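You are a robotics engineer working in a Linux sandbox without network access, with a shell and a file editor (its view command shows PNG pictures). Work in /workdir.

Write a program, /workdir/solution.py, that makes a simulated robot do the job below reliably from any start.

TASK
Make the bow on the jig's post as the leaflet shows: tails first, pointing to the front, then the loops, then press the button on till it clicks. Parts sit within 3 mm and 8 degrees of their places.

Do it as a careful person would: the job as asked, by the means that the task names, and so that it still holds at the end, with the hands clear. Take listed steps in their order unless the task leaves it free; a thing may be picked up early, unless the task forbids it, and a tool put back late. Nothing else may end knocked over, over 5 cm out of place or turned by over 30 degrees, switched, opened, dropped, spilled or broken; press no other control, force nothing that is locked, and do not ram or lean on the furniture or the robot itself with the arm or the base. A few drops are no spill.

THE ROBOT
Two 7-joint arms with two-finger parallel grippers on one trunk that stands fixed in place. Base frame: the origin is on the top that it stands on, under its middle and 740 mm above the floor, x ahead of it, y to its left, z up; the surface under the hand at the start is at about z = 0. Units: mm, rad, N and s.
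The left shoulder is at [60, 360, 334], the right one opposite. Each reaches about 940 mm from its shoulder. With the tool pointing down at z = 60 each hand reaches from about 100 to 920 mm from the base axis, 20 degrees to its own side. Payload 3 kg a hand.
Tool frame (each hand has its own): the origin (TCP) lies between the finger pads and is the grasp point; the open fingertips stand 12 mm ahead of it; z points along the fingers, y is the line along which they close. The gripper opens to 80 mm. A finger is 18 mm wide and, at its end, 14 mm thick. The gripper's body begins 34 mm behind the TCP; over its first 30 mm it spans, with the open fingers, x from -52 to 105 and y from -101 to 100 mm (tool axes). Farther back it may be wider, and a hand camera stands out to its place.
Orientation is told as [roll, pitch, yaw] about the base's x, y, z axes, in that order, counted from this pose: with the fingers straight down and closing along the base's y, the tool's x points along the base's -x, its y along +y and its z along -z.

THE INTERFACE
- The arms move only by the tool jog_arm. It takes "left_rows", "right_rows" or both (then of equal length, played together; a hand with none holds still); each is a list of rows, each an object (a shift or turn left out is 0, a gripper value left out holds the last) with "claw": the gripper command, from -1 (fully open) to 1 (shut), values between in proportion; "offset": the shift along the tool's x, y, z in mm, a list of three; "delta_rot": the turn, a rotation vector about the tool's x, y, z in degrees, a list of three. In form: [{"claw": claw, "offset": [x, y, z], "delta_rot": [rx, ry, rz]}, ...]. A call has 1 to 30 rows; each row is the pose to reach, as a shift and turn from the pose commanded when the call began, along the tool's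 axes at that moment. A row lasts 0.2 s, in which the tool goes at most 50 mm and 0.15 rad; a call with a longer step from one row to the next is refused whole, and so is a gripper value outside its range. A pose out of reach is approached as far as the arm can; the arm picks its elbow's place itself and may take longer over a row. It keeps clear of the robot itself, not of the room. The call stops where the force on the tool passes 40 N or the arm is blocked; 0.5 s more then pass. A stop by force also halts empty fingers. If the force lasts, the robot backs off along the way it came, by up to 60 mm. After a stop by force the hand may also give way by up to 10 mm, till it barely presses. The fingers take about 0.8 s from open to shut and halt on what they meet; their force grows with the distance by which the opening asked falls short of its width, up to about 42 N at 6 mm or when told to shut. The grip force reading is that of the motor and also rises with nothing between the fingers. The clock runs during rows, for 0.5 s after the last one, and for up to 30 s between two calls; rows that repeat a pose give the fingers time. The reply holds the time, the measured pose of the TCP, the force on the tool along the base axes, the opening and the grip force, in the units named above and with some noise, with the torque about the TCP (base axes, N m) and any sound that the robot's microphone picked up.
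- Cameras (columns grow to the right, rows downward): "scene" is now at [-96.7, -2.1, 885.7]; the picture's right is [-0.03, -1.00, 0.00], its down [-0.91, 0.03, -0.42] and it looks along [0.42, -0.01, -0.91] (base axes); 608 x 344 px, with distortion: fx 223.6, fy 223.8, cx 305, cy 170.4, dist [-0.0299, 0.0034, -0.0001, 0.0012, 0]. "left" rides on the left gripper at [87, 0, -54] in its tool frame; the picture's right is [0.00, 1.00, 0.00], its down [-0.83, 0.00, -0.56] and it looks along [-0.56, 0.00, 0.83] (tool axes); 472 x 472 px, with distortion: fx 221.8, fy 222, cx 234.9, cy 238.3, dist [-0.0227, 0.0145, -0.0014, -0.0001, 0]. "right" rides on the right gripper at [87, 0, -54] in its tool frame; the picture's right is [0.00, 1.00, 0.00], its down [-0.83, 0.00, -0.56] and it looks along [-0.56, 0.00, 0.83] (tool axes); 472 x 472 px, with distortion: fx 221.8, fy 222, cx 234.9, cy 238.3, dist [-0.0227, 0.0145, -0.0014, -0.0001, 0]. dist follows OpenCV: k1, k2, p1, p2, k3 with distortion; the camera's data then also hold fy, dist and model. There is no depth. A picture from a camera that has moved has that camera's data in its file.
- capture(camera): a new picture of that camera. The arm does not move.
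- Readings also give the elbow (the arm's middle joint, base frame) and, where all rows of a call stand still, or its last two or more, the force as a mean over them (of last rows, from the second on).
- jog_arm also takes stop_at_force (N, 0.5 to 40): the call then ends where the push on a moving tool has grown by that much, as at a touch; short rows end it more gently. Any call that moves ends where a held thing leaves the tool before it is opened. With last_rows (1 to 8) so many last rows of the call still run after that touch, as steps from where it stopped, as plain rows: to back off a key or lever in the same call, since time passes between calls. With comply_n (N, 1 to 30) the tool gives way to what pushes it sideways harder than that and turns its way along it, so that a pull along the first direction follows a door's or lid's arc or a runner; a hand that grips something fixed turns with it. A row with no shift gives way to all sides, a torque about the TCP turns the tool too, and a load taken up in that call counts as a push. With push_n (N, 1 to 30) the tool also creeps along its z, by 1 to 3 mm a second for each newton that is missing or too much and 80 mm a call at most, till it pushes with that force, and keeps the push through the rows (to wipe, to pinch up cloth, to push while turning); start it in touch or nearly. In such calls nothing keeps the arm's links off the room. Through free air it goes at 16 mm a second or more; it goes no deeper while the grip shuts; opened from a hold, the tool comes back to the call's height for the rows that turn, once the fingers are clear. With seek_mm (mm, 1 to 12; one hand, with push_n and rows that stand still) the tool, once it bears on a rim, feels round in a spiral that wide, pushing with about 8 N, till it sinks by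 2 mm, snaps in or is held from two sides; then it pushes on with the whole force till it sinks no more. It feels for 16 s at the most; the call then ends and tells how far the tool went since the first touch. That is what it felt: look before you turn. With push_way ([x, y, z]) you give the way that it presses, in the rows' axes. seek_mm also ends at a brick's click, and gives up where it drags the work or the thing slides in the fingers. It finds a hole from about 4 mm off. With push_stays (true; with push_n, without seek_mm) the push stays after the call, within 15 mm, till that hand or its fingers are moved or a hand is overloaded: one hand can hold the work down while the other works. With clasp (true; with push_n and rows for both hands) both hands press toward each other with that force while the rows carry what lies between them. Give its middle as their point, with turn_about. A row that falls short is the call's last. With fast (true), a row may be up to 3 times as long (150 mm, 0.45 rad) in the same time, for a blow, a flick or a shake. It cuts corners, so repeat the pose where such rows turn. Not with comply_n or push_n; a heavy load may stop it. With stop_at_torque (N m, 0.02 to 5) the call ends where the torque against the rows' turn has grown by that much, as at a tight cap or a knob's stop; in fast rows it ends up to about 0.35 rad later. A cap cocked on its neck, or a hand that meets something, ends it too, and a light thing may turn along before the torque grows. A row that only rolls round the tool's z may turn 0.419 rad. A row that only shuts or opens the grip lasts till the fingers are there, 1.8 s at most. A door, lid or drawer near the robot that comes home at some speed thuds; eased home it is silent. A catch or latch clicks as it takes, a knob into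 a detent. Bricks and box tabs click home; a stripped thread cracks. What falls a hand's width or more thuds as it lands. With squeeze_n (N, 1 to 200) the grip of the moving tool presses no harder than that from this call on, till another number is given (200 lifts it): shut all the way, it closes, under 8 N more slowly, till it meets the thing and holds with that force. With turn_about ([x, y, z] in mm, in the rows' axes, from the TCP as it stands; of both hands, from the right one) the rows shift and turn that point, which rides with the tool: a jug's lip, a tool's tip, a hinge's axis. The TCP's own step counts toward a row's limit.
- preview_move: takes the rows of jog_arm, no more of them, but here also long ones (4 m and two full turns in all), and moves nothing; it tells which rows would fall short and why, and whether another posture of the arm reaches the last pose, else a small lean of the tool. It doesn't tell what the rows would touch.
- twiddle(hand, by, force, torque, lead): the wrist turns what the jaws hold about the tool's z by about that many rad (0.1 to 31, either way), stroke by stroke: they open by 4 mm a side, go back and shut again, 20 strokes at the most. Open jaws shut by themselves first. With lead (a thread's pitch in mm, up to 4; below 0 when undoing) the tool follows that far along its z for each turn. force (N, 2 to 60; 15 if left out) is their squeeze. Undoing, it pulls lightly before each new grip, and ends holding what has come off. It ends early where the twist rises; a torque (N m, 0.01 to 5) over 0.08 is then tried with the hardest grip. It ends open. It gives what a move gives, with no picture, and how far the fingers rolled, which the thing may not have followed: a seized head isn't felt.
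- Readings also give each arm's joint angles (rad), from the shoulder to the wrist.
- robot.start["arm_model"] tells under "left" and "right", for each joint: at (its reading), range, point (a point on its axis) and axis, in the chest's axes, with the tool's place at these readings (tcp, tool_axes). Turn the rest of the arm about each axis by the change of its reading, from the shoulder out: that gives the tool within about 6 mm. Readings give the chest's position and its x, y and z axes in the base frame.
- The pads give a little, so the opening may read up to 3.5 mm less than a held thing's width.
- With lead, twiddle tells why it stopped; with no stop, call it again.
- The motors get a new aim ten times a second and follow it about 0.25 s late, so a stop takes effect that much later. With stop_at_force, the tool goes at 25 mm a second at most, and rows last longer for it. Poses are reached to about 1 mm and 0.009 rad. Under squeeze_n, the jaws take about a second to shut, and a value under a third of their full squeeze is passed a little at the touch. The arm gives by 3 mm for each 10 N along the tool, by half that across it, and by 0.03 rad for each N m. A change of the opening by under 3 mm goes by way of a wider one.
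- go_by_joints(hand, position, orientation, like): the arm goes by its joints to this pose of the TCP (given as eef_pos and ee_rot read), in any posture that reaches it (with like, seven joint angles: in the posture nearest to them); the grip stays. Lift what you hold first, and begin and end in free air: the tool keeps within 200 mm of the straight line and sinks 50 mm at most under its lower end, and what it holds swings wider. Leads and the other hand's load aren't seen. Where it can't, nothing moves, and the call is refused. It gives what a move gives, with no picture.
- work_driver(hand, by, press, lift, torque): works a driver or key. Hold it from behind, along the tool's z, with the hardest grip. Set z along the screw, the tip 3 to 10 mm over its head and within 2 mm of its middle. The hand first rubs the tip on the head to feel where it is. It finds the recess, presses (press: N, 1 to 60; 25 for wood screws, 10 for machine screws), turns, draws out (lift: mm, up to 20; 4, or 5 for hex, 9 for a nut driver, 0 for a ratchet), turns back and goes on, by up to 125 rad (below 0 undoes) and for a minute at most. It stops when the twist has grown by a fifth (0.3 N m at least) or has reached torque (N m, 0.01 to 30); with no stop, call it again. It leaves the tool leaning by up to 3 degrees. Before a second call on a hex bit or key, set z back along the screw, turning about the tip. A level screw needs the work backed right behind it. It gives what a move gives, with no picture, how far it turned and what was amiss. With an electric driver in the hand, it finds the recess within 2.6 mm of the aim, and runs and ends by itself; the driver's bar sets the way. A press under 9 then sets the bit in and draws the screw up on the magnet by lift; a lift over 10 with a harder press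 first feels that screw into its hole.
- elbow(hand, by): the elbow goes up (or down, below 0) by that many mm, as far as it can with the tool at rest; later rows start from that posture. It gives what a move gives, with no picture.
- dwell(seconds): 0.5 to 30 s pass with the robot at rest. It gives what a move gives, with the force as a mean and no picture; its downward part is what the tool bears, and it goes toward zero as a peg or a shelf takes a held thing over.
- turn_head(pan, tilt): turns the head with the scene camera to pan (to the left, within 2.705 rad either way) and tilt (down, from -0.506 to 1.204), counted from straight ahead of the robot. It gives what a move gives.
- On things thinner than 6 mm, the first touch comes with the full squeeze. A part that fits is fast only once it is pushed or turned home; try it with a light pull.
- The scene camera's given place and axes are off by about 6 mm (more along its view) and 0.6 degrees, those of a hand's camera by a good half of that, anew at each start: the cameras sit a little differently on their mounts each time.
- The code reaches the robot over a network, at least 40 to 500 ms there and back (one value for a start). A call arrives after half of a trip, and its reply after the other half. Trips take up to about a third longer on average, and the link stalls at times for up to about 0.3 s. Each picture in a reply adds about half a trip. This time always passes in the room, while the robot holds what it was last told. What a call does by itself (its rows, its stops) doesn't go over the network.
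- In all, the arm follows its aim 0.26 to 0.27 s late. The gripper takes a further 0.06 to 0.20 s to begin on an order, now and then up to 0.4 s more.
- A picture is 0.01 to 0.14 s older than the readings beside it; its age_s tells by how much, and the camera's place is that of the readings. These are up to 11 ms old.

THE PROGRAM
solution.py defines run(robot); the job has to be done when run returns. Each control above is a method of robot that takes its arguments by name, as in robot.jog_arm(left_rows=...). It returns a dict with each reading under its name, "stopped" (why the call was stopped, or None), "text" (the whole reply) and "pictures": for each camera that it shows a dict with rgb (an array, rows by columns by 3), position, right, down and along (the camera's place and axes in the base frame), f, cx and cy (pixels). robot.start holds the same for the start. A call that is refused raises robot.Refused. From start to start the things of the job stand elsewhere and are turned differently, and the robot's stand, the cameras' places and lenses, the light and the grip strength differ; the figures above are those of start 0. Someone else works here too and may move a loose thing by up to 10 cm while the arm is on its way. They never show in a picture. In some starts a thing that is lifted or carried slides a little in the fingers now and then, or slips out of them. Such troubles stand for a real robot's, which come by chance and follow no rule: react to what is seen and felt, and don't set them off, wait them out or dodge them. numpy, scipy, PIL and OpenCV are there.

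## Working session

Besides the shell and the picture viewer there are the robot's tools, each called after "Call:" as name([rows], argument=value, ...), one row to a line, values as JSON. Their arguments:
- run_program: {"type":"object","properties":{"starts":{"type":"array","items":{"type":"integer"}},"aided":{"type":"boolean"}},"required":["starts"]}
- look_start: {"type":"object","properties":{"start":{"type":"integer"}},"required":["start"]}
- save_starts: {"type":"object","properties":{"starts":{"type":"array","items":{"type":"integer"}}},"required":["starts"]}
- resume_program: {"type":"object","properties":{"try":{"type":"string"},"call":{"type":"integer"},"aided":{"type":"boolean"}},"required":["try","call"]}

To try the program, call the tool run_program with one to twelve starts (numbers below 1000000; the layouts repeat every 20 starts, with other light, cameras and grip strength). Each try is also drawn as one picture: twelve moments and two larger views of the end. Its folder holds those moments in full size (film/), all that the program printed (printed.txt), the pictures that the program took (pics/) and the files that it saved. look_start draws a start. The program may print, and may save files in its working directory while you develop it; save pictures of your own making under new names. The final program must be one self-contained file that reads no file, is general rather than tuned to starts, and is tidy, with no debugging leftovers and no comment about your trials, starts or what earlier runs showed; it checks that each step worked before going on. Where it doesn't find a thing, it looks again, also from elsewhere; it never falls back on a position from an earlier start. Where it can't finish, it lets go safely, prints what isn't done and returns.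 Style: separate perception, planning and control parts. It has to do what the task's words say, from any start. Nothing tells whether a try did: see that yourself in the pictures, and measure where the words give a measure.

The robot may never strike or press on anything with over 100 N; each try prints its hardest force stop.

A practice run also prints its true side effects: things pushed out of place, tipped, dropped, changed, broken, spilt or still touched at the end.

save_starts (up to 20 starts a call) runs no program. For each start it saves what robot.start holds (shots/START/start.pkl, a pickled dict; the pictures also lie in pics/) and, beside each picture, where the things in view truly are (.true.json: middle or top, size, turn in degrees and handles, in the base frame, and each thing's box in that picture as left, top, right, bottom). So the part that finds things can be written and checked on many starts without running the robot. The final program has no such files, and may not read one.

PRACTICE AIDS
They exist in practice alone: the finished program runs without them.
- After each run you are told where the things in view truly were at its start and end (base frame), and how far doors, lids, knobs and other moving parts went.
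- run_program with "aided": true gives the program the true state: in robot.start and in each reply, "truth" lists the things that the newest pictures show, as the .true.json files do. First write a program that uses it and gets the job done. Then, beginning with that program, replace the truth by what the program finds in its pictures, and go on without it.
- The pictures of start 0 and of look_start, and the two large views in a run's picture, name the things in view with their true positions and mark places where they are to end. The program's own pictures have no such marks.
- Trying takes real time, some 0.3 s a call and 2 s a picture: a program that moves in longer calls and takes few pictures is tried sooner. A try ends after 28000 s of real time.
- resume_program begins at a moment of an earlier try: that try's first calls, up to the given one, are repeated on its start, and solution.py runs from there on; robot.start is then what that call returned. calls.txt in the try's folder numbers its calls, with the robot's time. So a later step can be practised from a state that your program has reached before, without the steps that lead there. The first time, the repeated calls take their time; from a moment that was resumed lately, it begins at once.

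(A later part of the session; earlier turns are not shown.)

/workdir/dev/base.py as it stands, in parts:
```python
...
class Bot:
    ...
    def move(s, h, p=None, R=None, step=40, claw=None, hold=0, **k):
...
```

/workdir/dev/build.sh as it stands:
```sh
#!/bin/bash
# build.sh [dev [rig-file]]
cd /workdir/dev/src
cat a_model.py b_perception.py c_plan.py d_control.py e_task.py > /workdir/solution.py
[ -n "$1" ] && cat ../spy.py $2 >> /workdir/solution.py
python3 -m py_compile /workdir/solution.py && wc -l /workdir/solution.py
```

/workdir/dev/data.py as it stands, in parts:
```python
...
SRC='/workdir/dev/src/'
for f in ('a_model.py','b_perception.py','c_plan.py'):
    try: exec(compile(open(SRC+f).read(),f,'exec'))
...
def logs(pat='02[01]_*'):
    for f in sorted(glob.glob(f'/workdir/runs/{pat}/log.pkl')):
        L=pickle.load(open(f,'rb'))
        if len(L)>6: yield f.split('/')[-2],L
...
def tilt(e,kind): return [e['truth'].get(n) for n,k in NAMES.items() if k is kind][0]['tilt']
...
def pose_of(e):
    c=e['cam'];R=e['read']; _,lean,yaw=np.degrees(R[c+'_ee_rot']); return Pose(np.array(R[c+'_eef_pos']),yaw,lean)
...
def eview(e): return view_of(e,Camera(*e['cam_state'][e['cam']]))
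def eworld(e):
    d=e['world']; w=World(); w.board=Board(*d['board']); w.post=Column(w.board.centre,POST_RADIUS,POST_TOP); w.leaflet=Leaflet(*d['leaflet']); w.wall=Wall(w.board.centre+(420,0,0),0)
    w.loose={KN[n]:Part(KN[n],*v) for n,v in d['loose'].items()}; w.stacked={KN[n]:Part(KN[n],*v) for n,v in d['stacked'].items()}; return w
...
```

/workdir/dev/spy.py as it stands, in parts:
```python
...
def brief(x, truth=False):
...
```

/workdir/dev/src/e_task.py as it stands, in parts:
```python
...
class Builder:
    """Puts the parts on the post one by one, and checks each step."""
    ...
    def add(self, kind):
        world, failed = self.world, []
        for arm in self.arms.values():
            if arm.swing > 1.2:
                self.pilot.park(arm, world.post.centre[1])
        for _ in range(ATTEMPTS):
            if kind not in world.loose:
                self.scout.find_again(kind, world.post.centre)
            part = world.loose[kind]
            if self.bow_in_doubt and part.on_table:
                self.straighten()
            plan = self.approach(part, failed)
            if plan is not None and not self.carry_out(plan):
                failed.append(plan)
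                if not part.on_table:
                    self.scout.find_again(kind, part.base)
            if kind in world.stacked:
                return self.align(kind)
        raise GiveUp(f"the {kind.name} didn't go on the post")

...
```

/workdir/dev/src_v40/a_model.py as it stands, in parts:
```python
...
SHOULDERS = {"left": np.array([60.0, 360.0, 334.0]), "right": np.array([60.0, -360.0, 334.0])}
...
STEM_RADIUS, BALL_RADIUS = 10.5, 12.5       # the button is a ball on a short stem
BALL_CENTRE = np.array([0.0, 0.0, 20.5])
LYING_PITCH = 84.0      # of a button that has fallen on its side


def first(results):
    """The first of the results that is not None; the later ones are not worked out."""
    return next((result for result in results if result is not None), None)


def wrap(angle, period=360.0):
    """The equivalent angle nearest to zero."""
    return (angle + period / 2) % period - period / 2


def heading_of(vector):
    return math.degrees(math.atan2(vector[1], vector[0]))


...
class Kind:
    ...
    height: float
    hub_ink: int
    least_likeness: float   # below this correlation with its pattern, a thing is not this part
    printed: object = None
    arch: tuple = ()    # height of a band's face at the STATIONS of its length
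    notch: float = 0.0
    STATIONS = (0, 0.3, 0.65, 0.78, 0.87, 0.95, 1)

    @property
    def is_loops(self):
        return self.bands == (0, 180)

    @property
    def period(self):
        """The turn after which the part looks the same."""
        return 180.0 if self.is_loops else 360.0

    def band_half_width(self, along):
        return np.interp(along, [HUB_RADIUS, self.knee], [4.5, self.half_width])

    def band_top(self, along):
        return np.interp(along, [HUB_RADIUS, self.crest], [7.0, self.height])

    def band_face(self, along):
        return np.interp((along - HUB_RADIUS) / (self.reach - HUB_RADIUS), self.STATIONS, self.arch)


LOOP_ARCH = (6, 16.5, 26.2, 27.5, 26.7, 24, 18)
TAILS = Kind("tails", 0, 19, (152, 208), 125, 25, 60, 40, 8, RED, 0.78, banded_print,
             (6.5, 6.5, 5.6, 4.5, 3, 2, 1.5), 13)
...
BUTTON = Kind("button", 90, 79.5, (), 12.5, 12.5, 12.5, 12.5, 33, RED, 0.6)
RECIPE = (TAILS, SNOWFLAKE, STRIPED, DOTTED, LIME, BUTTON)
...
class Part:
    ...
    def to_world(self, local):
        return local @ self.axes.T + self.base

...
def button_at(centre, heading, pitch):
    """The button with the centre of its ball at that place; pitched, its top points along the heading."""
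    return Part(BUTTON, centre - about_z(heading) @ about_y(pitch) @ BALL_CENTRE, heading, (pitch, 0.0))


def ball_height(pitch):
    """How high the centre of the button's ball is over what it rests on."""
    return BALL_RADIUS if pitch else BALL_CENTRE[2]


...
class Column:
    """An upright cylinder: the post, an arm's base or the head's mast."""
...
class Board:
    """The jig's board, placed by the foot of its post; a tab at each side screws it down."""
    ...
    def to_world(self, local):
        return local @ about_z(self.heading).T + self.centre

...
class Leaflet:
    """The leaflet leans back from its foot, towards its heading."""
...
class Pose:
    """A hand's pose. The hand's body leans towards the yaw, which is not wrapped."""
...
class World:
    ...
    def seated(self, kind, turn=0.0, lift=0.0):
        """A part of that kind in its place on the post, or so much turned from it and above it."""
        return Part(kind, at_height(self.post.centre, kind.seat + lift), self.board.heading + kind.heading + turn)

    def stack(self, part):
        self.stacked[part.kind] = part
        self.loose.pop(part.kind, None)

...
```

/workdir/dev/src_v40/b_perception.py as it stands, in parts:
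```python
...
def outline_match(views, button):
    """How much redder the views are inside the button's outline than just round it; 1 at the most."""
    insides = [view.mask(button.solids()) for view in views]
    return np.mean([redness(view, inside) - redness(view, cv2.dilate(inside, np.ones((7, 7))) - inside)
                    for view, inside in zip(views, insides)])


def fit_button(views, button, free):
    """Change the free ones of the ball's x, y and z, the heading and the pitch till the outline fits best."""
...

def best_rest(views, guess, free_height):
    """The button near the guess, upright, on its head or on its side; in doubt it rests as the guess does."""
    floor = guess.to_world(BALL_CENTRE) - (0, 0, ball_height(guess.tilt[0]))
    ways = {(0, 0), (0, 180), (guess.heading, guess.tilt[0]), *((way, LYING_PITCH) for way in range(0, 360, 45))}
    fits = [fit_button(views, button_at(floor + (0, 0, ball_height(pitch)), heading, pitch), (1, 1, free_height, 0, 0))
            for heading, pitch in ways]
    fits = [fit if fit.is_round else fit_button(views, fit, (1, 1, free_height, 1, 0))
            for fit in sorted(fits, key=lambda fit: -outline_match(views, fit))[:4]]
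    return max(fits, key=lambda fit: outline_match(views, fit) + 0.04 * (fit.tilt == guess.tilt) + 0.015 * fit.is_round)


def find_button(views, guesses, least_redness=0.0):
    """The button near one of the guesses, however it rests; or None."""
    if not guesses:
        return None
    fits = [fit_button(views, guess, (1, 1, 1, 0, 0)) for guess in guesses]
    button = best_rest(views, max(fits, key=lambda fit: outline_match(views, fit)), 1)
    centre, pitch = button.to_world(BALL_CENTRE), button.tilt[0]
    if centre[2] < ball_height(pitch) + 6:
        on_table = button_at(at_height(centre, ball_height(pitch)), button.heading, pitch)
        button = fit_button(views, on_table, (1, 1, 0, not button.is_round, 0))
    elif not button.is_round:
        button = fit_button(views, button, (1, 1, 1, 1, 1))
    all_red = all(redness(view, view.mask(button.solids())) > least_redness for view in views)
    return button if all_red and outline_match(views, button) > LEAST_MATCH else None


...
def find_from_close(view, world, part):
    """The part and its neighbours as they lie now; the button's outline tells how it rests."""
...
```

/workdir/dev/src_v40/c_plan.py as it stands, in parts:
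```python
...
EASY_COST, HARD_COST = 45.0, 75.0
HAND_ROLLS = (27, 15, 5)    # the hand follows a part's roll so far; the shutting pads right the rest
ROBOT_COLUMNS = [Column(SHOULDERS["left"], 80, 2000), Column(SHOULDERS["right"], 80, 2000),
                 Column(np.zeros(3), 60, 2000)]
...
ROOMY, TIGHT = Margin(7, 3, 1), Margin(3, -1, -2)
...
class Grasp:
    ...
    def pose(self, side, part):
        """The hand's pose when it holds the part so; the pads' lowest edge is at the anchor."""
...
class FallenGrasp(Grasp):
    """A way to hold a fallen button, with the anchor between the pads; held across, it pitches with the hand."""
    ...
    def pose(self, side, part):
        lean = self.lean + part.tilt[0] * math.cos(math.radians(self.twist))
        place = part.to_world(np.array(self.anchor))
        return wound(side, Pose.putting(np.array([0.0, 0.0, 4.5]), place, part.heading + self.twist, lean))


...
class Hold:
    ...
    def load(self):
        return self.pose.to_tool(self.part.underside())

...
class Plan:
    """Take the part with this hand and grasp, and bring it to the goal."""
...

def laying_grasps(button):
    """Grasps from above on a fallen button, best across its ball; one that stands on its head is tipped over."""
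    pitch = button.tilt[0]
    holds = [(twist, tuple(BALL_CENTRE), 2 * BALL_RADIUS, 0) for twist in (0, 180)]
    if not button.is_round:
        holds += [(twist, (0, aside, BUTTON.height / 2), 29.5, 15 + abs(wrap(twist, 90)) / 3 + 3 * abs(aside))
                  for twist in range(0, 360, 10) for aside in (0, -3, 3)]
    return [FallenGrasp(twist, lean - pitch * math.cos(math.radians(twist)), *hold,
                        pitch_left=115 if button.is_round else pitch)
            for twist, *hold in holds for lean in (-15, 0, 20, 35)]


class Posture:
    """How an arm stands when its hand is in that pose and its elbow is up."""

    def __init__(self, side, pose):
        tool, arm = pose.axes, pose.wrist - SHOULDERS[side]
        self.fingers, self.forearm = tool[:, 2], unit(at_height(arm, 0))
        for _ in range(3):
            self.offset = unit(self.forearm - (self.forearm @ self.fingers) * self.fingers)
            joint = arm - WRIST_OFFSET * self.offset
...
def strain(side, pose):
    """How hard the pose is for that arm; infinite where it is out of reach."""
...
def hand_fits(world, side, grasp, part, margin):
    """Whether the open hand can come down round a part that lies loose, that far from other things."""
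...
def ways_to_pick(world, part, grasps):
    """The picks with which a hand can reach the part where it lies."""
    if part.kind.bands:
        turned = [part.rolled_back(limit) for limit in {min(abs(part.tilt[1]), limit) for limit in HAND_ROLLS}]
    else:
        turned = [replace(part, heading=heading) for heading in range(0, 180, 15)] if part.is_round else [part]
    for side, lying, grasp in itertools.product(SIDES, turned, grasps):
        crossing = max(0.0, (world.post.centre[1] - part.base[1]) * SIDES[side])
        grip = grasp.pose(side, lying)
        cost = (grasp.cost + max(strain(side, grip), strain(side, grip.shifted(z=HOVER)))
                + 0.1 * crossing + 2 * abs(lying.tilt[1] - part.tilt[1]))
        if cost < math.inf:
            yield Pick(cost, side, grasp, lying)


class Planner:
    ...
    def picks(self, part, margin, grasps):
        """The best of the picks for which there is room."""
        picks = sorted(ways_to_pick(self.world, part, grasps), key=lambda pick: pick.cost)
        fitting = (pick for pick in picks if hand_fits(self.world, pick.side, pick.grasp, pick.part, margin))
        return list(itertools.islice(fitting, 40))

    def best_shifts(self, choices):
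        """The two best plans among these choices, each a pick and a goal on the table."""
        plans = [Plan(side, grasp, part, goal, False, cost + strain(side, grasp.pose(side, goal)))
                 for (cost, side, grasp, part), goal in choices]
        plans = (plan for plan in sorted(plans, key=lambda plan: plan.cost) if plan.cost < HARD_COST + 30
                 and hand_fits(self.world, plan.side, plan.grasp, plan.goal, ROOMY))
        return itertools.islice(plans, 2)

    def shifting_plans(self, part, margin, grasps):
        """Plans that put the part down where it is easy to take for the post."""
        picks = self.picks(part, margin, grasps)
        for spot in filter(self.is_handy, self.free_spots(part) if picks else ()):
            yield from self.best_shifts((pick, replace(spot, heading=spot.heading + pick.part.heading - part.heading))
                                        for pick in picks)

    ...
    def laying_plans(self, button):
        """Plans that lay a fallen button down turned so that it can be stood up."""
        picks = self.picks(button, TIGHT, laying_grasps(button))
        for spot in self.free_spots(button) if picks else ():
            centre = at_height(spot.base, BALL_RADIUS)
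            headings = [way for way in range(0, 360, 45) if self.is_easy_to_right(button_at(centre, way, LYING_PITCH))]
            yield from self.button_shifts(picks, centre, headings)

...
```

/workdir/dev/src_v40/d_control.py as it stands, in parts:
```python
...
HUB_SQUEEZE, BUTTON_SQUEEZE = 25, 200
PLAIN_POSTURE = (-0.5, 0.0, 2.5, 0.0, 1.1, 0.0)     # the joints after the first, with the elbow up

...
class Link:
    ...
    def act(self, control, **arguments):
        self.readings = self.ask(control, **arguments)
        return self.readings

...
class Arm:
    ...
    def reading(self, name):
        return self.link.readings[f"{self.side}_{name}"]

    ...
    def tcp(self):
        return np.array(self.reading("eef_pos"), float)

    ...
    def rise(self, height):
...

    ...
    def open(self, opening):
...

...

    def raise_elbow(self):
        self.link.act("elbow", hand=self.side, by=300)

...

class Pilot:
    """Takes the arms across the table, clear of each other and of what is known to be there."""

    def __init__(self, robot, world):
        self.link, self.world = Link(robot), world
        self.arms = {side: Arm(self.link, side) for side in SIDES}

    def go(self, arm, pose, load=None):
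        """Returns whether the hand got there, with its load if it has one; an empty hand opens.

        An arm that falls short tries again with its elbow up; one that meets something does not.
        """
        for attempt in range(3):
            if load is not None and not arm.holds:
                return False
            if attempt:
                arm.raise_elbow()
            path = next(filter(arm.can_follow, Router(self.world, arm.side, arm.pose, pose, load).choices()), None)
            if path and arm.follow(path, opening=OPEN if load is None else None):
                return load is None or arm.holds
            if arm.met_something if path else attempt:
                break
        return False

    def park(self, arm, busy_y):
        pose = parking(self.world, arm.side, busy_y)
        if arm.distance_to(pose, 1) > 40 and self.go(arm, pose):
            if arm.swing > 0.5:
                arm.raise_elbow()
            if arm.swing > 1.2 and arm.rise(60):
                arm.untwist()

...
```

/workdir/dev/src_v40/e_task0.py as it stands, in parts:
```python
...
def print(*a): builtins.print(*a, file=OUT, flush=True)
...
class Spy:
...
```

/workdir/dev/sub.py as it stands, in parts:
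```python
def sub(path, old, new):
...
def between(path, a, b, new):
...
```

```bash
cd /workdir; awk '/> add\(butt/,0' runs/045_start164/trace.txt | grep -E "RIG|< inspect|< recheck|< approach|< take|go\(|preview" | cut -c1-150 | awk '!s[substr($0,1,60)]++' | head -34
```

```text
     < recheck -> butt[ 463.4 -243.3    0. ] h0 ERR[ 0.4 -0.3  0.   0. ] tilt0 
   < approach -> Plan(right 0/15 w24 post butt[360.  119.6  79.5] h90 c1) 
   < take -> True 
   RIG toppled
         < inspect -> butt[283.  -78.2  10.4] h-24 t[84.  0.] ERR[-14.    3.8  10.4   0. ] tilt82 cpu 9
         < inspect -> butt[280.9 -78.9  10.4] h-21 t[84.  0.] ERR[-16.1   3.1  10.4   0. ] tilt82 cpu 12
     < recheck -> butt[281.9 -76.4  10.4] h-21 t[84.  0.] ERR[-15.1   5.6  10.4   0. ] tilt82 
   < approach -> Plan(right 350/-62.72385125302547 w29.5 SHIFT butt[295.4 -93.3  10.4] h135 t[84.  0.] c24) 
   < take -> False 
     < inspect -> butt[280.8 -79.1  10.4] h336 t[84.  0.] ERR[-15.2   3.9  10.4   0. ] tilt84 cpu 11
     < recheck -> butt[281.8 -78.1  10.4] h336 t[84.  0.] ERR[-14.2   4.9  10.4   0. ] tilt84 
   < approach -> Plan(left 180/84.0 w25.0 SHIFT butt[295.2 -93.5  10.4] h135 t[84.  0.] c25) 
     < inspect -> butt[294.2 -96.4  10.4] h135 t[84.  0.] ERR[ 10.2 -14.4  10.4   0. ] tilt90 cpu 11
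     < recheck -> butt[295.7 -94.4  10.4] h135 t[84.  0.] ERR[ 11.7 -12.4  10.4   0. ] tilt90 
   < approach -> Plan(right 0/-116 w25 SHIFT butt[297.8 -98.6  40.6] h150 t[168.   0.] c13) 
   RIG flipped
     < inspect -> butt[ 297.8 -103.6    0. ] h0 ERR[ 0.8 -2.6  0.  -0. ] tilt158 cpu 8
     < recheck -> butt[ 287.  -107.7   10.4] h39 t[84.  0.] ERR[-10.   -6.7  10.4  -0. ] tilt158 
     < recheck -> butt[296.9 -99.4  33. ] h0 t[180.   0.] ERR[-0.1  1.6 33.  -0. ] tilt158 
     < recheck -> butt[ 299.9 -102.4   33. ] h0 t[180.   0.] ERR[ 2.9 -1.4 33.  -0. ] tilt158 
   < approach -> Plan(right 0/-145.0 w25.0 SHIFT butt[ 283.7 -112.5   21.2] h45 t[115.   0.] c53) 
       preview:  6: joint 5, 6 at its end (1 is at the shoulder); short by 2.0 mm and 0.122 rad; another posture of the arm reaches the 
       preview:  9: joint 5, 6 at its end (1 is at the shoulder); short by 4.0 mm and 0.314 rad; another posture of the arm reaches the 
       preview:  7: joint 5, 6 at its end (1 is at the shoulder); short by 6.0 mm and 0.349 rad; another posture of the arm reaches the 
       = go(right Pose[321. -43. 220.   0.  24.   0.]) -> False 
       preview:  5: joint 5, 6 at its end (1 is at the shoulder); short by 4.0 mm and 0.489 rad; another posture of the arm reaches the 
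       preview:  10: joint 5, 6 at its end (1 is at the shoulder); short by 5.0 mm and 0.838 rad; another posture of the arm reaches the
       = go(right Pose[316. -24. 220.  30.  24.   0.]) -> False 
       preview:  10: joint 7 at its end (1 is at the shoulder); short by 1.0 mm and 0.367 rad; another posture of the arm reaches the la
       = go(right Pose[316. -61. 220. -30.  24.   0.]) -> False 
       preview:  17: joint 5, 6 at its end (1 is at the shoulder); short by 21.0 mm and 1.204 rad; another posture of the arm reaches th
       preview:  13: joint 5, 6 at its end (1 is at the shoulder); short by 5.0 mm and 0.454 rad; another posture of the arm reaches the
       = go(right Pose[ 321. -183.  220.    0.   24.    0.]) -> False 
       preview:  8: joint 5, 6 at its end (1 is at the shoulder); short by 3.0 mm and 0.279 rad; another posture of the arm reaches the 
```

```bash
cd /workdir; awk '/RIG flipped/,0' runs/045_start164/trace.txt | grep -vE "^ *pic|preview" | awk '/SHIFT butt\[ 283.7/{f=1} f' | grep -vE "^ *elbow" | cut -c1-150 | sed -n '3,17p;50,66p'; cat /tmp/b6.py
```

```text
     > recheck(right butt[296.9 -99.4  33. ] h0 t[180.   0.]) call 269
     < recheck -> butt[ 299.9 -102.4   33. ] h0 t[180.   0.] ERR[ 2.9 -1.4 33.  -0. ] tilt158 
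   < approach -> Plan(right 0/-145.0 w25.0 SHIFT butt[ 283.7 -112.5   21.2] h45 t[115.   0.] c53) 
   > lower_to(right Pose[ 298. -101.   16.  135.   35.    0.]) call 271
     = feel_down(right Pose[ 298. -101.   16.  135.   35.    0.] 4) -> -0.2 
   < lower_to -> True 
   > take(right Plan(right 0/-145.0 w25.0 SHIFT butt[ 283.7 -112.5   21.2] h45 t[115.   0.] c53)) call 276
   < take -> True 
   > carry(right Plan(right 0/-145.0 w25.0 SHIFT butt[ 283.7 -112.5   21.2] h45 t[115.   0.] c53)) call 277
   < carry -> True 
   > put_down(right butt[ 283.7 -112.5   21.2] h45 t[115.   0.]) call 281
     = feel_down(right Pose[ 296. -101.   17.  405.  -30.   -0.] 4 3) -> 0.1 
   < put_down -> True 
   > find_again(butt [ 283.7 -112.5   21.2]) call 285
     > inspect(butt [ 283.7 -112.5    0. ]) call 285
       = go(right Pose[ 507. -251.  220.    0.   24.    0.]) -> False 
          at Pose[ 296. -101.   88.  406.  -30.   -0.] [-0.04, 0.124, 0.777, 2.705, -2.859, 0.178, -3.522]
       = go(right Pose[ 502. -232.  220.   30.   24.    0.]) -> False 
          at Pose[ 296. -101.   88.  406.  -30.   -0.] [-0.04, 0.124, 0.777, 2.705, -2.859, 0.178, -3.522]
       = go(right Pose[ 502. -269.  220.  -30.   24.    0.]) -> False 
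          at Pose[ 296. -101.   88.  406.  -30.   -0.] [-0.04, 0.124, 0.777, 2.705, -2.859, 0.178, -3.522]
     > inspect(butt [240.  119.9   0. ]) call 491
       = go(right Pose[ 431. -280.  340.   12.    0.    0.]) -> False 
          at Pose[ 296. -101.   88.  406.  -30.   -0.] [-0.04, 0.124, 0.777, 2.705, -2.859, 0.178, -3.522]
       = go(right Pose[ 440. -350.  340.    1.    0.    0.]) -> False 
          at Pose[ 295. -101.   88.  406.  -30.   -0.] [-0.04, 0.124, 0.777, 2.705, -2.859, 0.178, -3.522]
       = find_resting(butt [240.  119.9   0. ]) -> butt[ 271.6 -117.5   10.4] h45 t[84.  0.] ERR[-12.4 -10.5  10.4   0. ] tilt85 cpu 10
     < inspect -> butt[ 271.6 -117.5   10.4] h45 t[84.  0.] ERR[-12.4 -10.5  10.4   0. ] tilt85 cpu 14
   < find_again -> butt[ 271.6 -117.5   10.4] h45 t[84.  0.] ERR[-12.4 -10.5  10.4   0. ] tilt85 cpu 51
   > approach(butt[ 271.6 -117.5   10.4] h45 t[84.  0.]) call 519
     > hover(Plan(right 180/59 w25.0 SHIFT butt[ 269.4 -116.3    0.2] h330 t[7. 0.] c15)) call 519
     < hover -> True 
exec(open('/workdir/dev/data.py').read())
for name,L in logs('038_start14[137]'):
    for i,e in enumerate(L):
        if 'recheck:butt' in e['tag'] and e['truth'].get('red bow button'):
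            v=eview(e); w=eworld(e); T=e['truth']['red bow button']; b=w.loose[BUTTON]
            if b.is_toppled: b=button_at(b.to_world(BALL_CENTRE),b.heading,84.)
            t=time.time(); p=find_from_close(v,w,b).get(BUTTON); t=time.time()-t
            print(name,i,T['tilt'],round(b.heading),'->',p and ((p.to_world(np.array([0,0,16.5]))-T['centre']).round(1),round(p.heading),round(p.tilt[0]),'m%.2f'%outline_match([v],p),p.on_table),'t%.0f'%t,flush=True)
```

```bash
cd /workdir; cat > /tmp/ed4.py <<'EOF'
exec(open('/workdir/dev/sub.py').read())
between('d_control.py','    def raise_elbow(self):','class Pilot:','''    @property
    def is_flipped(self):
        """Whether the wrist has rolled over, which leaves it little room to move."""
        return abs(self.reading("joint angles")[4]) > 2

    def raise_elbow(self):
        self.link.act("elbow", hand=self.side, by=300)

    def untwist(self):
        """Bring the arm back to its plain posture; the hand strays meanwhile, so it goes high up first."""
        self.rise(UNTWIST_HEIGHT - self.tcp[2])
        if self.tcp[2] > UNTWIST_HEIGHT - 20:
            heading = heading_of(self.tcp - SHOULDERS[self.side])
            with contextlib.suppress(self.link.robot.Refused):
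                self.link.act("go_by_joints", hand=self.side, position=self.tcp.tolist(),
                              orientation=[0.0, 0.0, math.radians(heading)],
                              like=[math.radians(heading), *PLAIN_POSTURE])
                self.yaw = heading


''')
sub('d_control.py','''PLAIN_POSTURE = (''','''UNTWIST_HEIGHT = 400.0
PLAIN_POSTURE = (''')
sub('d_control.py','''            if arm.swing > 1.2 and arm.rise(60):
''','''            if arm.swing > 1.2:
''')
sub('d_control.py','''            if attempt:
                arm.raise_elbow()
''','''            if attempt and load is None and arm.is_flipped:
                arm.untwist()
            elif attempt:
                arm.raise_elbow()
''')
sub('d_control.py','''An arm that falls short tries again with its elbow up;''','''An arm that falls short tries again in a better posture;''')
sub('a_model.py','''LYING_PITCH = 84.0      # of a button that has fallen on its side
''','''LYING_PITCH, ASKEW_PITCH = 84.0, 158.0      # of a button that has fallen on its side, and nearly on its head
''')
between('b_perception.py','def best_rest(','def find_button(','''def best_rest(views, guess, free_height):
    """The button near the guess, in whichever way it can rest; in doubt it rests as the guess does."""
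    floor = guess.to_world(BALL_CENTRE) - (0, 0, ball_height(guess.tilt[0]))
    ways = {(0, 0), (0, 180), (guess.heading, guess.tilt[0]),
            *itertools.product(range(0, 360, 45), (LYING_PITCH, ASKEW_PITCH))}
    fits = [fit_button(views, button_at(floor + (0, 0, ball_height(pitch)), heading, pitch), (1, 1, free_height, 0, 0))
            for heading, pitch in ways]
    fits.sort(key=lambda fit: -outline_match(views, fit))
    fits = ([fit for fit in fits if fit.is_round]
            + [fit_button(views, fit, (1, 1, free_height, 1, 0)) for fit in fits[:4] if not fit.is_round])
    return max(fits, key=lambda fit: outline_match(views, fit) + 0.04 * (fit.tilt == guess.tilt) + 0.015 * fit.is_round)


''')
sub('c_plan.py','''    if not button.is_round:
        holds +=''','''    if pitch < TIPPED_PITCH:
        holds +=''')
sub('c_plan.py','''*hold,
                        pitch_left=115 if button.is_round else pitch)''','''*hold,
                        pitch_left=min(pitch, TIPPED_PITCH))''')
sub('c_plan.py','''ROBOT_COLUMNS = [''','''TIPPED_PITCH = 115.0        # from here a button that stood on its head falls on its side
ROBOT_COLUMNS = [''')
EOF
python3 /tmp/ed4.py; cat > /tmp/rig.py <<'EOF'
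def run(robot):
    spy = SPY[0] = Spy(robot); b = Builder(spy); w = b.world; p = np.array([360., 120, 0]); w.board = Board(p, 0); w.post = Column(p, 4, 91)
    w.leaflet = Leaflet(np.array([506., 70, 0]), 3)
    for k in RECIPE[:5]: w.stack(w.seated(k))
    arm = b.arms['right']; arm.yaw = 405; print(arm.reading('joint angles'))
    print(b.pilot.go(arm, Pose(np.array([321., -43, 220]), 0, 24)), brief(arm.pose), arm.reading('joint angles'), spy.n, NOTES)
EOF
dev/build.sh dev /tmp/rig.py; sed -n '283,287p' runs/045_start164/calls.txt
cat > /tmp/b11.py <<'EOF'
exec(open('/workdir/dev/data.py').read())
import collections; C=collections.Counter(); n=0
for pat in ('038_start14[137]','045*','043*','041*','037*'):
  for name,L in logs(pat):
    for i,e in enumerate(L):
        if 'recheck:butt' in e['tag'] and e['truth'].get('red bow button'):
            n+=1
            if n%2!=int(sys.argv[1]): continue
            v=eview(e); w=eworld(e); T=e['truth']['red bow button']; b=w.loose[BUTTON]
            t=time.time(); p=find_from_close(v,w,b).get(BUTTON); t=time.time()-t
            cl=lambda a: 0 if a<30 else 84 if a<120 else 158 if a<170 else 180
            C[cl(T['tilt']),cl(b.tilt[0]),p and cl(p.tilt[0])]+=1
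            if T['tilt']>120: print(name[-3:],i,T['tilt'],cl(b.tilt[0]),'->',p and ((p.to_world(np.array([0,0,16.5]))-T['centre']).round(),round(p.heading),round(p.tilt[0]),'m%.2f'%outline_match([v],p)),'t%.0f'%t,flush=True)
print('(true, guess, found)',dict(C))
EOF
(timeout 560 python3 /tmp/b11.py 0 > /tmp/o0.txt 2>&1 &  timeout 560 python3 /tmp/b11.py 1 > /tmp/o1.txt 2>&1; wait); cat /tmp/o0.txt /tmp/o1.txt | sort -k1,1 -k2,2n | sed 's/array//' | cut -c1-260
```

```text
2262 /workdir/solution.py
283 478.1 s jog_arm
284 480.4 s jog_arm
285 482.1 s jog_arm
286 482.6 s preview_move
287 484.3 s jog_arm
(true, guess, found) {(0, 0, 0): 33, (84, 84, 84): 29, (180, 0, 180): 4, (158, 0, 158): 3, (158, 180, 180): 2, (158, 84, 158): 2, (84, 84, 158): 1, (84, 0, 84): 2}
(true, guess, found) {(0, 0, 0): 37, (84, 84, 84): 24, (180, 180, 180): 3, (158, 84, 158): 1, (158, 0, 158): 2, (158, 180, 158): 3, (84, 0, None): 1, (84, 84, None): 1, (180, 0, 180): 1, (84, 0, 84): 2}
147 15 180 0 -> (([ 1., -0., -0.]), 0, 180, 'm0.82') t2
153 11 180 0 -> (([ 1., -1., -0.]), 0, 180, 'm0.92') t2
153 39 180 0 -> (([ 1., -1., -0.]), 0, 180, 'm0.92') t2
153 40 180 180 -> (([ 0., -0., -0.]), 0, 180, 'm0.89') t2
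156 48 180 0 -> (([-1., -0., -0.]), 0, 180, 'm0.89') t2
156 49 180 180 -> (([-0., -0., -0.]), 0, 180, 'm0.90') t2
164 43 158 0 -> (([ 1., -0., -1.]), 147, 158, 'm0.90') t2
164 44 158 84 -> (([ 0.,  1., -1.]), 138, 158, 'm0.93') t3
164 45 158 180 -> (([ 3., -1., -0.]), 0, 180, 'm0.85') t2
168 43 180 0 -> (([-0.,  0., -0.]), 0, 180, 'm0.90') t2
168 44 180 180 -> (([-0.,  0., -0.]), 0, 180, 'm0.89') t2
168 58 158 0 -> (([-0.,  2., -1.]), 156, 158, 'm0.90') t2
168 61 158 0 -> (([-0., -0., -1.]), 201, 158, 'm0.92') t3
168 62 158 180 -> (([ 2.,  3., -1.]), 96, 158, 'm0.88') t2
168 63 158 84 -> (([-1., -0., -1.]), 195, 158, 'm0.90') t3
168 64 158 180 -> (([ 3.,  3., -1.]), 93, 158, 'm0.88') t2
168 65 158 84 -> (([ 0., -1., -1.]), 195, 158, 'm0.91') t3
168 66 158 180 -> (([ 1.,  0., -1.]), 204, 158, 'm0.87') t2
168 67 158 0 -> (([ 1.,  2., -1.]), 132, 158, 'm0.88') t2
168 72 158 0 -> (([-1.,  0., -1.]), 174, 158, 'm0.90') t3
168 73 158 180 -> (([ 3.,  0., -0.]), 0, 180, 'm0.86') t2
```

Call:
resume_program(try="045_start164", call=285, aided=true)

```text
start 164: the program ran to its end; ended at 488 s after 11 calls; force stops 0; side effects: none; picture: runs/046_start164/film.png
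truly, at the start (base frame, mm): banded ribbon tails middle [480.0, 415.0, 6.0], turned -97.0 degrees; snowflake ribbon loops middle [252.0, 423.0, 15.0], turned 89.0 degrees; red striped ribbon loops middle [154.0, -74.0, 15.0], turned -111.0 degrees; dotted ribbon loops middle [346.0, -196.0, 15.0], turned -94.0 degrees; small lime ribbon loops middle [443.0, -132.0, 20.0], turned -79.0 degrees; red bow button middle [463.0, -243.0, 17.0], turned -106.0 degrees; bow leaflet middle [602.0, 74.0, 133.0], turned -87.0 degrees; green bow back middle [360.0, 120.0, 51.0], turned -90.0 degrees
truly, at the end (base frame, mm): banded ribbon tails middle [305.0, 119.0, 25.0], turned -90.0 degrees; snowflake ribbon loops middle [360.0, 119.0, 46.0], turned -60.0 degrees; red striped ribbon loops middle [360.0, 119.0, 58.0], turned -120.0 degrees; dotted ribbon loops middle [361.0, 120.0, 70.0], turned 179.0 degrees; small lime ribbon loops middle [360.0, 120.0, 87.0], turned -90.0 degrees; red bow button middle [284.0, -107.0, 12.0], turned -50.0 degrees; bow leaflet middle [602.0, 74.0, 133.0], turned -87.0 degrees
[-0.042, 0.124, 0.777, 2.705, -2.859, 0.178, -3.524]
False Pose[ 297. -101.  158.  406.  -30.    0.] [-2.168, 0.129, 2.864, 2.709, -2.721, -0.045, -3.663] 11 ['!go']
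```

```bash
cd /workdir; cat > /tmp/j.py <<'EOF'
exec(open('/workdir/dev/data.py').read())
S=pickle.load(open(sorted(glob.glob('/workdir/shots/*/start.pkl'))[0],'rb')); m=S['arm_model']['right']
print([j['range'] for j in (m['joints'] if 'joints' in m else m.values()) if isinstance(j,dict)])
J=[]
for pat in ('03[2-7]*','041*','045*','038*'):
  for name,L in logs(pat):
    for e in L:
        if e['cam']!='scene':
            j=e['read'][e['cam']+'_joint angles']
            if abs(j[4])>1.3 or j[5]<0.25:
                p=pose_of(e); J.append((name,e['tag'][-22:],j[4],j[5],round(Posture(e['cam'],p).bend)))
print(len(J))
for x in sorted(J,key=lambda x:-abs(x[2]))[:14]: print(x)
print(sorted(x[4] for x in J if x[0][:3] not in('045','038')))
print(Posture('right',Pose(np.array([296.,-101,17]),45,-30)).bend, Posture('right',Pose(np.array([296.,-101,72]),45,-30)).bend)
EOF
timeout 400 python3 /tmp/j.py; grep -vE "^ *pic" runs/046_start164/trace.txt | cut -c1-200 | tail -5
```

```text
[]
84
('041_start163', 'oach:tail recheck:tail', -2.852, 0.096, -6)
('037_start140', 'oach:tail recheck:tail', 2.829, 0.136, -7)
('037_start143', 'add:tail take', -2.826, 0.271, -14)
('033_start47', 'oach:tail recheck:tail', 2.808, 0.131, -6)
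('037_start147', 'oach:tail recheck:tail', 2.803, 0.124, -6)
('037_start143', 'oach:tail recheck:tail', -2.8, 0.113, -7)
('041_start167', 'oach:tail recheck:tail', 2.787, 0.133, -6)
('033_start47', 'add:tail take', 2.784, 0.279, -13)
('037_start147', 'add:tail take', 2.782, 0.276, -13)
('041_start167', 'add:tail take', 2.775, 0.267, -13)
('037_start140', 'add:tail take', 2.763, 0.284, -13)
('041_start163', 'oach:tail recheck:tail', 2.719, 0.068, -2)
('041_start163', 'add:tail take', 2.709, 0.211, -9)
('036_start112', 'add:tail take', -2.688, 0.37, -20)
[-20, -15, -14, -13, -13, -13, -13, -13, -12, -11, -11, -9, -9, -8, -7, -7, -7, -6, -6, -6, -6, -4, -4, -4, -3, -2, -2, 0, 0, 1, 3, 4, 4, 7, 7, 12, 16, 16, 16, 16, 16, 16, 17, 18, 18, 18, 19, 19, 19, 19, 19, 20, 20, 20, 21, 28, 28, 29, 30, 31, 31, 31, 31, 31, 33, 34, 34, 34, 34]
-20.819541012936813 -12.10957965174819
 preview:  2: joint 3, 7 at its end (1 is at the shoulder); short by 3.0 mm and 0.052 rad; another posture of the arm reaches the 
 preview:  2: joint 3, 7 at its end (1 is at the shoulder); short by 7.0 mm and 0.349 rad; another posture of the arm reaches the 
 preview:  2: joint 3, 7 at its end (1 is at the shoulder); short by 10.0 mm and 0.349 rad; another posture of the arm reaches the
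 = go(right Pose[321. -43. 220.   0.  24.   0.]) -> False 
    at Pose[ 297. -101.  158.  406.  -30.    0.] [-2.168, 0.129, 2.864, 2.709, -2.721, -0.045, -3.663]
```

```bash
cd /workdir; cp dev/src_v40/d_control.py dev/src/d_control.py; cp dev/src_v40/c_plan.py dev/src/c_plan.py; cat > /tmp/ed5.py <<'EOF'
exec(open('/workdir/dev/sub.py').read())
sub('b_perception.py','''    return max(fits, key=lambda fit: outline_match(views, fit) + 0.04 * (fit.tilt == guess.tilt) + 0.015 * fit.is_round)
''','''    best = max(fits, key=lambda fit: outline_match(views, fit) + 0.04 * (fit.tilt == guess.tilt) + 0.015 * fit.is_round)
    return button_at(best.to_world(BALL_CENTRE), 0, 180) if best.tilt[0] == ASKEW_PITCH else best
''')
sub('b_perception.py','''"""The button near the guess, in whichever way it can rest; in doubt it rests as the guess does."""''','''"""The button near the guess: upright, on its side, or about on its head; in doubt it rests as the guess does."""''')
between('c_plan.py','    def best_shifts(self, choices):','    def shifting_plans(','''    def best_shifts(self, choices):
        """The two best plans among these choices, each a pick and a goal on the table.

        None ends with the wrist bent backwards, for then it rolls over and may not find its way back.
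        """
        plans = [Plan(side, grasp, part, goal, False, cost + strain(side, grasp.pose(side, goal)))
                 for (cost, side, grasp, part), goal in choices]
        plans = (plan for plan in sorted(plans, key=lambda plan: plan.cost) if plan.cost < HARD_COST + 30
                 and Posture(plan.side, plan.grasp.pose(plan.side, plan.goal)).bend > 0
                 and hand_fits(self.world, plan.side, plan.grasp, plan.goal, ROOMY))
        return itertools.islice(plans, 2)

''')
EOF
python3 /tmp/ed5.py; dev/build.sh; python3 dev/lint.py; cat /tmp/mct.py | head -20; (timeout 500 python3 dev/mc.py 0 8 > /tmp/o0.txt 2>&1 &  timeout 500 python3 dev/mc.py 1 8 > /tmp/o1.txt 2>&1; wait); cat /tmp/o0.txt /tmp/o1.txt | cut -c1-160
```

```text
2141 /workdir/solution.py
unused local banded_print along
unused run
long lines []
exec(open('/workdir/dev/lay.py').read())
import collections
seed,N=int(sys.argv[1]),int(sys.argv[2]); C=collections.Counter(); worst=0
for s in range(seed%2,20,2):
    for n in range(N):
        rng=np.random.default_rng([seed//2,s,n]); w=world_at(s,BUTTON,rng); p0=w.loose[BUTTON]; P=Planner(w,BUTTON)
        for _ in range(50):
            c=p0.base+rng.uniform(0,1)*(w.post.centre-p0.base)+(*rng.normal(0,70,2),0)
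            if (P.is_free(Part(BUTTON,c,0),16) or w.board.top(c,-15)>17 and max(p.top(c,18) for p in w.stacked.values())<0) and base_distance(c)>170: break
        p=w.loose[BUTTON]=button_at(at_height(c,12.5+max(0,w.board.top(c,0))),rng.uniform(0,360),84.)
        t=time.time(); pl=next(Planner(w,BUTTON).plans(p),None); t=time.time()-t; worst=max(worst,t)
        key='none' if pl is None else 'slack%d'%(pl.goal.tilt[0]); C[key]+=1
        if key in('none','slack84') or n==0: print(key,s,n,np.round(p.base),round(p.heading),short(pl),pl and (round(pl.grip.yaw),round(pl.grip.lean)),'t%.0f'%t,flush=True)
print(dict(C),'worst %.0f s'%worst)
{'hub': 36, 'direct': 427, 'band': 16, 'push': 1} worst 6 s
{'hub': 53, 'band': 9, 'direct': 415, 'push': 3} worst 5 s
```

```bash
cd /workdir; (timeout 280 python3 /tmp/mct.py 0 10 > /tmp/o0.txt 2>&1 &  timeout 280 python3 /tmp/mct.py 1 10 > /tmp/o1.txt 2>&1; wait); cat /tmp/o0.txt /tmp/o1.txt | grep -E "^none|worst" | cut -c1-160
cat > /tmp/mcu.py <<'EOF'
exec(open('/tmp/mct.py').read().replace("rng.uniform(0,360),84.)","0,180)"))
EOF
(timeout 280 python3 /tmp/mcu.py 0 10 > /tmp/o0.txt 2>&1 &  timeout 280 python3 /tmp/mcu.py 1 10 > /tmp/o1.txt 2>&1; wait); cat /tmp/o0.txt /tmp/o1.txt | grep -E "^none|worst" | cut -c1-160; dev/build.sh dev /workdir/dev/rig_flip.py
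```

```text
none 2 0 [342. 217.  28.] 26 NONE None t2
none 8 7 [ 298. -108.   28.] 227 NONE None t2
none 18 5 [494. 294.  10.] 233 NONE None t1
{'slack0': 24, 'slack7': 22, 'slack84': 35, 'none': 3, 'slack14': 16} worst 2 s
none 1 4 [342. 236.  28.] 318 NONE None t2
none 7 9 [480.  82.  10.] 276 NONE None t1
none 19 1 [496.  63.  10.] 226 NONE None t1
{'slack0': 27, 'slack7': 25, 'slack14': 16, 'none': 3, 'slack84': 29} worst 2 s
none 0 0 [ 345. -172.   33.] 0 NONE None t13
none 0 6 [434. -94.  51.] 0 NONE None t8
none 2 0 [360. 226.  51.] 0 NONE None t0
none 2 1 [437. 152.  33.] 0 NONE None t12
none 2 3 [525.  -7.  33.] 0 NONE None t11
none 2 5 [523.  -3.  33.] 0 NONE None t11
none 2 6 [569. -62.  33.] 0 NONE None t10
none 2 8 [539. -87.  33.] 0 NONE None t12
none 2 9 [484. 180.  33.] 0 NONE None t8
none 6 2 [ 503. -190.   33.] 0 NONE None t8
none 6 3 [452.  63.  33.] 0 NONE None t5
none 6 7 [254. -51.  33.] 0 NONE None t13
none 6 8 [368.  10.  51.] 0 NONE None t9
none 8 0 [ 384. -220.   33.] 0 NONE None t8
none 8 7 [ 284. -123.   51.] 0 NONE None t0
none 8 8 [ 500. -178.   33.] 0 NONE None t6
none 10 0 [390. -61.  33.] 0 NONE None t13
none 10 6 [518.  93.  33.] 0 NONE None t5
none 12 7 [478. -97.  33.] 0 NONE None t7
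none 12 8 [278. -85.  51.] 0 NONE None t12
none 14 0 [ 481. -345.   33.] 0 NONE None t7
none 14 2 [ 508. -178.   33.] 0 NONE None t5
none 14 3 [ 473. -346.   33.] 0 NONE None t7
none 14 4 [ 556. -378.   33.] 0 NONE None t6
none 14 7 [ 487. -344.   33.] 0 NONE None t7
none 14 8 [ 374. -271.   33.] 0 NONE None t9
none 14 9 [ 312. -193.   51.] 0 NONE None t8
none 16 1 [ 471. -629.   33.] 0 NONE None t7
none 16 2 [ 512. -675.   33.] 0 NONE None t7
none 16 4 [ 524. -590.   33.] 0 NONE None t4
none 1 1 [338. 138.  33.] 0 NONE None t21
none 1 4 [357. 223.  51.] 0 NONE None t0
none 3 4 [ 493. -190.   33.] 0 NONE None t6
none 3 9 [455. -77.  33.] 0 NONE None t4
none 5 0 [307. -68.  33.] 0 NONE None t17
none 5 1 [ 543. -220.   33.] 0 NONE None t10
none 5 3 [478. -29.  33.] 0 NONE None t11
none 5 5 [516.  41.  33.] 0 NONE None t6
none 5 8 [351. -71.  33.] 0 NONE None t16
none 7 8 [286. -52.  33.] 0 NONE None t17
none 7 9 [482.  62.  33.] 0 NONE None t0
none 9 0 [417. -94.  51.] 0 NONE None t8
none 9 1 [ 473. -295.   33.] 0 NONE None t7
none 9 2 [ 579. -253.   33.] 0 NONE None t4
none 9 7 [512. -95.  33.] 0 NONE None t5
none 9 8 [434. -94.  51.] 0 NONE None t8
none 11 3 [494.  56.  33.] 0 NONE None t9
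none 11 6 [202. 243.  33.] 0 NONE None t6
none 11 9 [385. 124.  33.] 0 NONE None t14
none 13 7 [508. 264.  33.] 0 NONE None t6
none 13 9 [409. 210.  51.] 0 NONE None t10
none 15 0 [ 536. -419.   33.] 0 NONE None t6
none 15 1 [ 439. -342.   33.] 0 NONE None t6
none 15 3 [ 512. -358.   33.] 0 NONE None t5
none 15 6 [ 538. -433.   33.] 0 NONE None t6
none 15 7 [ 457. -286.   33.] 0 NONE None t5
none 15 8 [ 497. -326.   33.] 0 NONE None t5
none 15 9 [ 526. -462.   33.] 0 NONE None t7
none 17 2 [ 520. -276.   33.] 0 NONE None t10
2279 /workdir/solution.py
```

Call:
run_program(starts=[164,168,161,166], aided=true)

```text
start 164: the program ran to its end; ended at 713 s after 401 calls; force stops 0; side effects: none; picture: runs/047_start164/film.png
truly, at the start (base frame, mm): banded ribbon tails middle [480.0, 415.0, 6.0], turned -97.0 degrees; snowflake ribbon loops middle [252.0, 423.0, 15.0], turned 89.0 degrees; red striped ribbon loops middle [154.0, -74.0, 15.0], turned -111.0 degrees; dotted ribbon loops middle [346.0, -196.0, 15.0], turned -94.0 degrees; small lime ribbon loops middle [443.0, -132.0, 20.0], turned -79.0 degrees; red bow button middle [463.0, -243.0, 17.0], turned -106.0 degrees; bow leaflet middle [602.0, 74.0, 133.0], turned -87.0 degrees; green bow back middle [360.0, 120.0, 51.0], turned -90.0 degrees
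truly, at the end (base frame, mm): banded ribbon tails middle [305.0, 118.0, 25.0], turned -89.0 degrees; snowflake ribbon loops middle [360.0, 120.0, 46.0], turned -59.0 degrees; red striped ribbon loops middle [360.0, 121.0, 58.0], turned -119.0 degrees; dotted ribbon loops middle [360.0, 120.0, 70.0], turned -179.0 degrees; small lime ribbon loops middle [359.0, 120.0, 87.0], turned -88.0 degrees; red bow button middle [360.0, 120.0, 96.0], turned -155.0 degrees
The bow is made.
true turns [1, 1, 1, 1, 2] calls 401 recover find_again find_again find_again find_again recover find_again

start 168: the program ran to its end; ended at 645 s after 405 calls; force stops 0; side effects: none; picture: runs/047_start168/film.png
truly, at the start (base frame, mm): banded ribbon tails middle [451.0, 266.0, 6.0], turned -112.0 degrees; snowflake ribbon loops middle [257.0, 307.0, 15.0], turned 98.0 degrees; red striped ribbon loops middle [217.0, -300.0, 15.0], turned -69.0 degrees; dotted ribbon loops middle [354.0, -309.0, 15.0], turned -88.0 degrees; small lime ribbon loops middle [433.0, -291.0, 20.0], turned -81.0 degrees; red bow button middle [513.0, -283.0, 17.0], turned -28.0 degrees; bow leaflet middle [660.0, -50.0, 133.0], turned -90.0 degrees; green bow back middle [360.0, -30.0, 51.0], turned -90.0 degrees
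truly, at the end (base frame, mm): banded ribbon tails middle [305.0, -30.0, 25.0], turned -90.0 degrees; snowflake ribbon loops middle [360.0, -29.0, 46.0], turned 120.0 degrees; red striped ribbon loops middle [360.0, -30.0, 58.0], turned -120.0 degrees; dotted ribbon loops middle [360.0, -30.0, 70.0], turned 180.0 degrees; small lime ribbon loops middle [360.0, -30.0, 87.0], turned -90.0 degrees; red bow button middle [360.0, -30.0, 96.0], turned -87.0 degrees
The bow is made.
true turns [0, 0, 0, 0, 0] calls 405 recover find_again find_again find_again find_again recover find_again

start 161: the program ran to its end; ended at 833 s after 472 calls; force stops 0; side effects: none; picture: runs/047_start161/film.png
truly, at the start (base frame, mm): banded ribbon tails middle [438.0, 588.0, 6.0], turned -87.0 degrees; snowflake ribbon loops middle [151.0, 543.0, 15.0], turned 87.0 degrees; red striped ribbon loops middle [224.0, 1.0, 15.0], turned -85.0 degrees; dotted ribbon loops middle [308.0, -12.0, 15.0], turned -86.0 degrees; small lime ribbon loops middle [532.0, 68.0, 20.0], turned -108.0 degrees; red bow button middle [533.0, -45.0, 17.0], turned -52.0 degrees; green bow back middle [360.0, 320.0, 51.0], turned -90.0 degrees; bow leaflet middle [643.0, 426.0, 133.0], turned -89.0 degrees
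truly, at the end (base frame, mm): banded ribbon tails middle [305.0, 320.0, 25.0], turned -90.0 degrees; snowflake ribbon loops middle [360.0, 320.0, 46.0], turned -59.0 degrees; red striped ribbon loops middle [361.0, 320.0, 58.0], turned 61.0 degrees; dotted ribbon loops middle [360.0, 320.0, 70.0], turned 0.0 degrees; small lime ribbon loops middle [360.0, 320.0, 87.0], turned -90.0 degrees; red bow button middle [360.0, 320.0, 96.0], turned -34.0 degrees
The bow is made.
true turns [0, 1, 1, 0, 0] calls 472 recover find_again STOP untwist find_again find_again find_again find_again recover find_again find_again

start 166: the program ran to its end; ended at 837 s after 510 calls; force stops 0; side effects: none; picture: runs/047_start166/film.png
truly, at the start (base frame, mm): banded ribbon tails middle [414.0, 426.0, 6.0], turned 119.0 degrees; snowflake ribbon loops middle [226.0, 459.0, 15.0], turned -75.0 degrees; red striped ribbon loops middle [120.0, -117.0, 15.0], turned -107.0 degrees; dotted ribbon loops middle [306.0, -190.0, 15.0], turned -105.0 degrees; small lime ribbon loops middle [403.0, -125.0, 20.0], turned 99.0 degrees; red bow button middle [515.0, -162.0, 17.0], turned -84.0 degrees; bow leaflet middle [601.0, 90.0, 133.0], turned -89.0 degrees
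truly, at the end (base frame, mm): banded ribbon tails middle [255.0, 120.0, 25.0], turned -90.0 degrees; snowflake ribbon loops middle [310.0, 120.0, 46.0], turned 120.0 degrees; red striped ribbon loops middle [310.0, 119.0, 58.0], turned -121.0 degrees; dotted ribbon loops middle [310.0, 120.0, 70.0], turned -1.0 degrees; small lime ribbon loops middle [310.0, 120.0, 87.0], turned 89.0 degrees; red bow button middle [310.0, 120.0, 96.0], turned -97.0 degrees
The bow is made.
true turns [0, 0, -1, -1, -1] calls 510 untwist recover find_again find_again find_again find_again recover find_again slip recover find_again
```

```bash
cd /workdir; grep -A1 STOP runs/047_start161/trace.txt | head -3 | cut -c1-170; cat > /tmp/ed6.py <<'EOF'
exec(open('/workdir/dev/sub.py').read())
between('c_plan.py','def laying_grasps(button):','class Posture:','''def tipping_grasps():
    """Grasps on the ball of a button that stands on its head, from which the hand can tip it over."""
    return [FallenGrasp(twist, lean, tuple(BALL_CENTRE), 2 * BALL_RADIUS, 0, pitch_left=115)
            for twist, lean in ((0, -145), (0, -132), (180, 150), (180, 163))]


def laying_grasps(button):
    """Grasps from above on a button that lies on its side, best across its ball."""
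    pitch = button.tilt[0]
    holds = [(twist, tuple(BALL_CENTRE), 2 * BALL_RADIUS, 0) for twist in (0, 180)]
    holds += [(twist, (0, aside, BUTTON.height / 2), 29.5, 15 + abs(wrap(twist, 90)) / 3 + 3 * abs(aside))
              for twist in range(0, 360, 10) for aside in (0, -3, 3)]
    return [FallenGrasp(twist, lean - pitch * math.cos(math.radians(twist)), *hold, pitch_left=pitch)
            for twist, *hold in holds for lean in (-15, 0, 20, 35)]


''')
sub('c_plan.py','''        picks = self.picks(button, TIGHT, laying_grasps(button))
''','''        picks = self.picks(button, TIGHT, tipping_grasps() if button.is_round else laying_grasps(button))
''')
sub('c_plan.py','''    else:
        turned = [replace(part, heading=heading) for heading in range(0, 180, 15)] if part.is_round else [part]
''','''    elif part.is_round:
        turned = [replace(part, heading=heading) for heading in range(0, 360 if part.is_toppled else 180, 15)]
    else:
        turned = [part]
''')
EOF
python3 /tmp/ed6.py; (timeout 400 python3 /tmp/mcu.py 0 10 > /tmp/o0.txt 2>&1 &  timeout 400 python3 /tmp/mcu.py 1 10 > /tmp/o1.txt 2>&1; wait); cat /tmp/o0.txt /tmp/o1.txt | grep -E "^none|worst" | cut -c1-160 | tail -16; dev/build.sh dev /workdir/dev/rig_flip.py; rm -rf dev/src_v47; cp -r dev/src dev/src_v47
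```

```text
         STOP 230 stopped (right hand): the arm was blocked (forearm on something outside); the commanded pose is now the measured one
         go_by_joints right [-2.154, 0.654, 2.45, 2.391, -0.293, 1.51, 0.115]
--
none 10 6 [518.  93.  33.] 0 NONE None t0
none 12 7 [478. -97.  33.] 0 NONE None t0
none 14 2 [ 508. -178.   33.] 0 NONE None t0
none 18 2 [509. 271.  33.] 0 NONE None t0
none 18 5 [482. 278.  33.] 0 NONE None t0
{'slack115': 91, 'none': 9} worst 8 s
none 1 4 [357. 223.  51.] 0 NONE None t1
none 3 9 [455. -77.  33.] 0 NONE None t0
none 5 3 [478. -29.  33.] 0 NONE None t10
none 5 5 [516.  41.  33.] 0 NONE None t0
none 7 9 [482.  62.  33.] 0 NONE None t0
none 9 7 [512. -95.  33.] 0 NONE None t5
none 11 6 [202. 243.  33.] 0 NONE None t0
none 13 7 [508. 264.  33.] 0 NONE None t0
none 19 1 [482.  49.  33.] 0 NONE None t0
{'slack115': 91, 'none': 9} worst 10 s
2285 /workdir/solution.py
```

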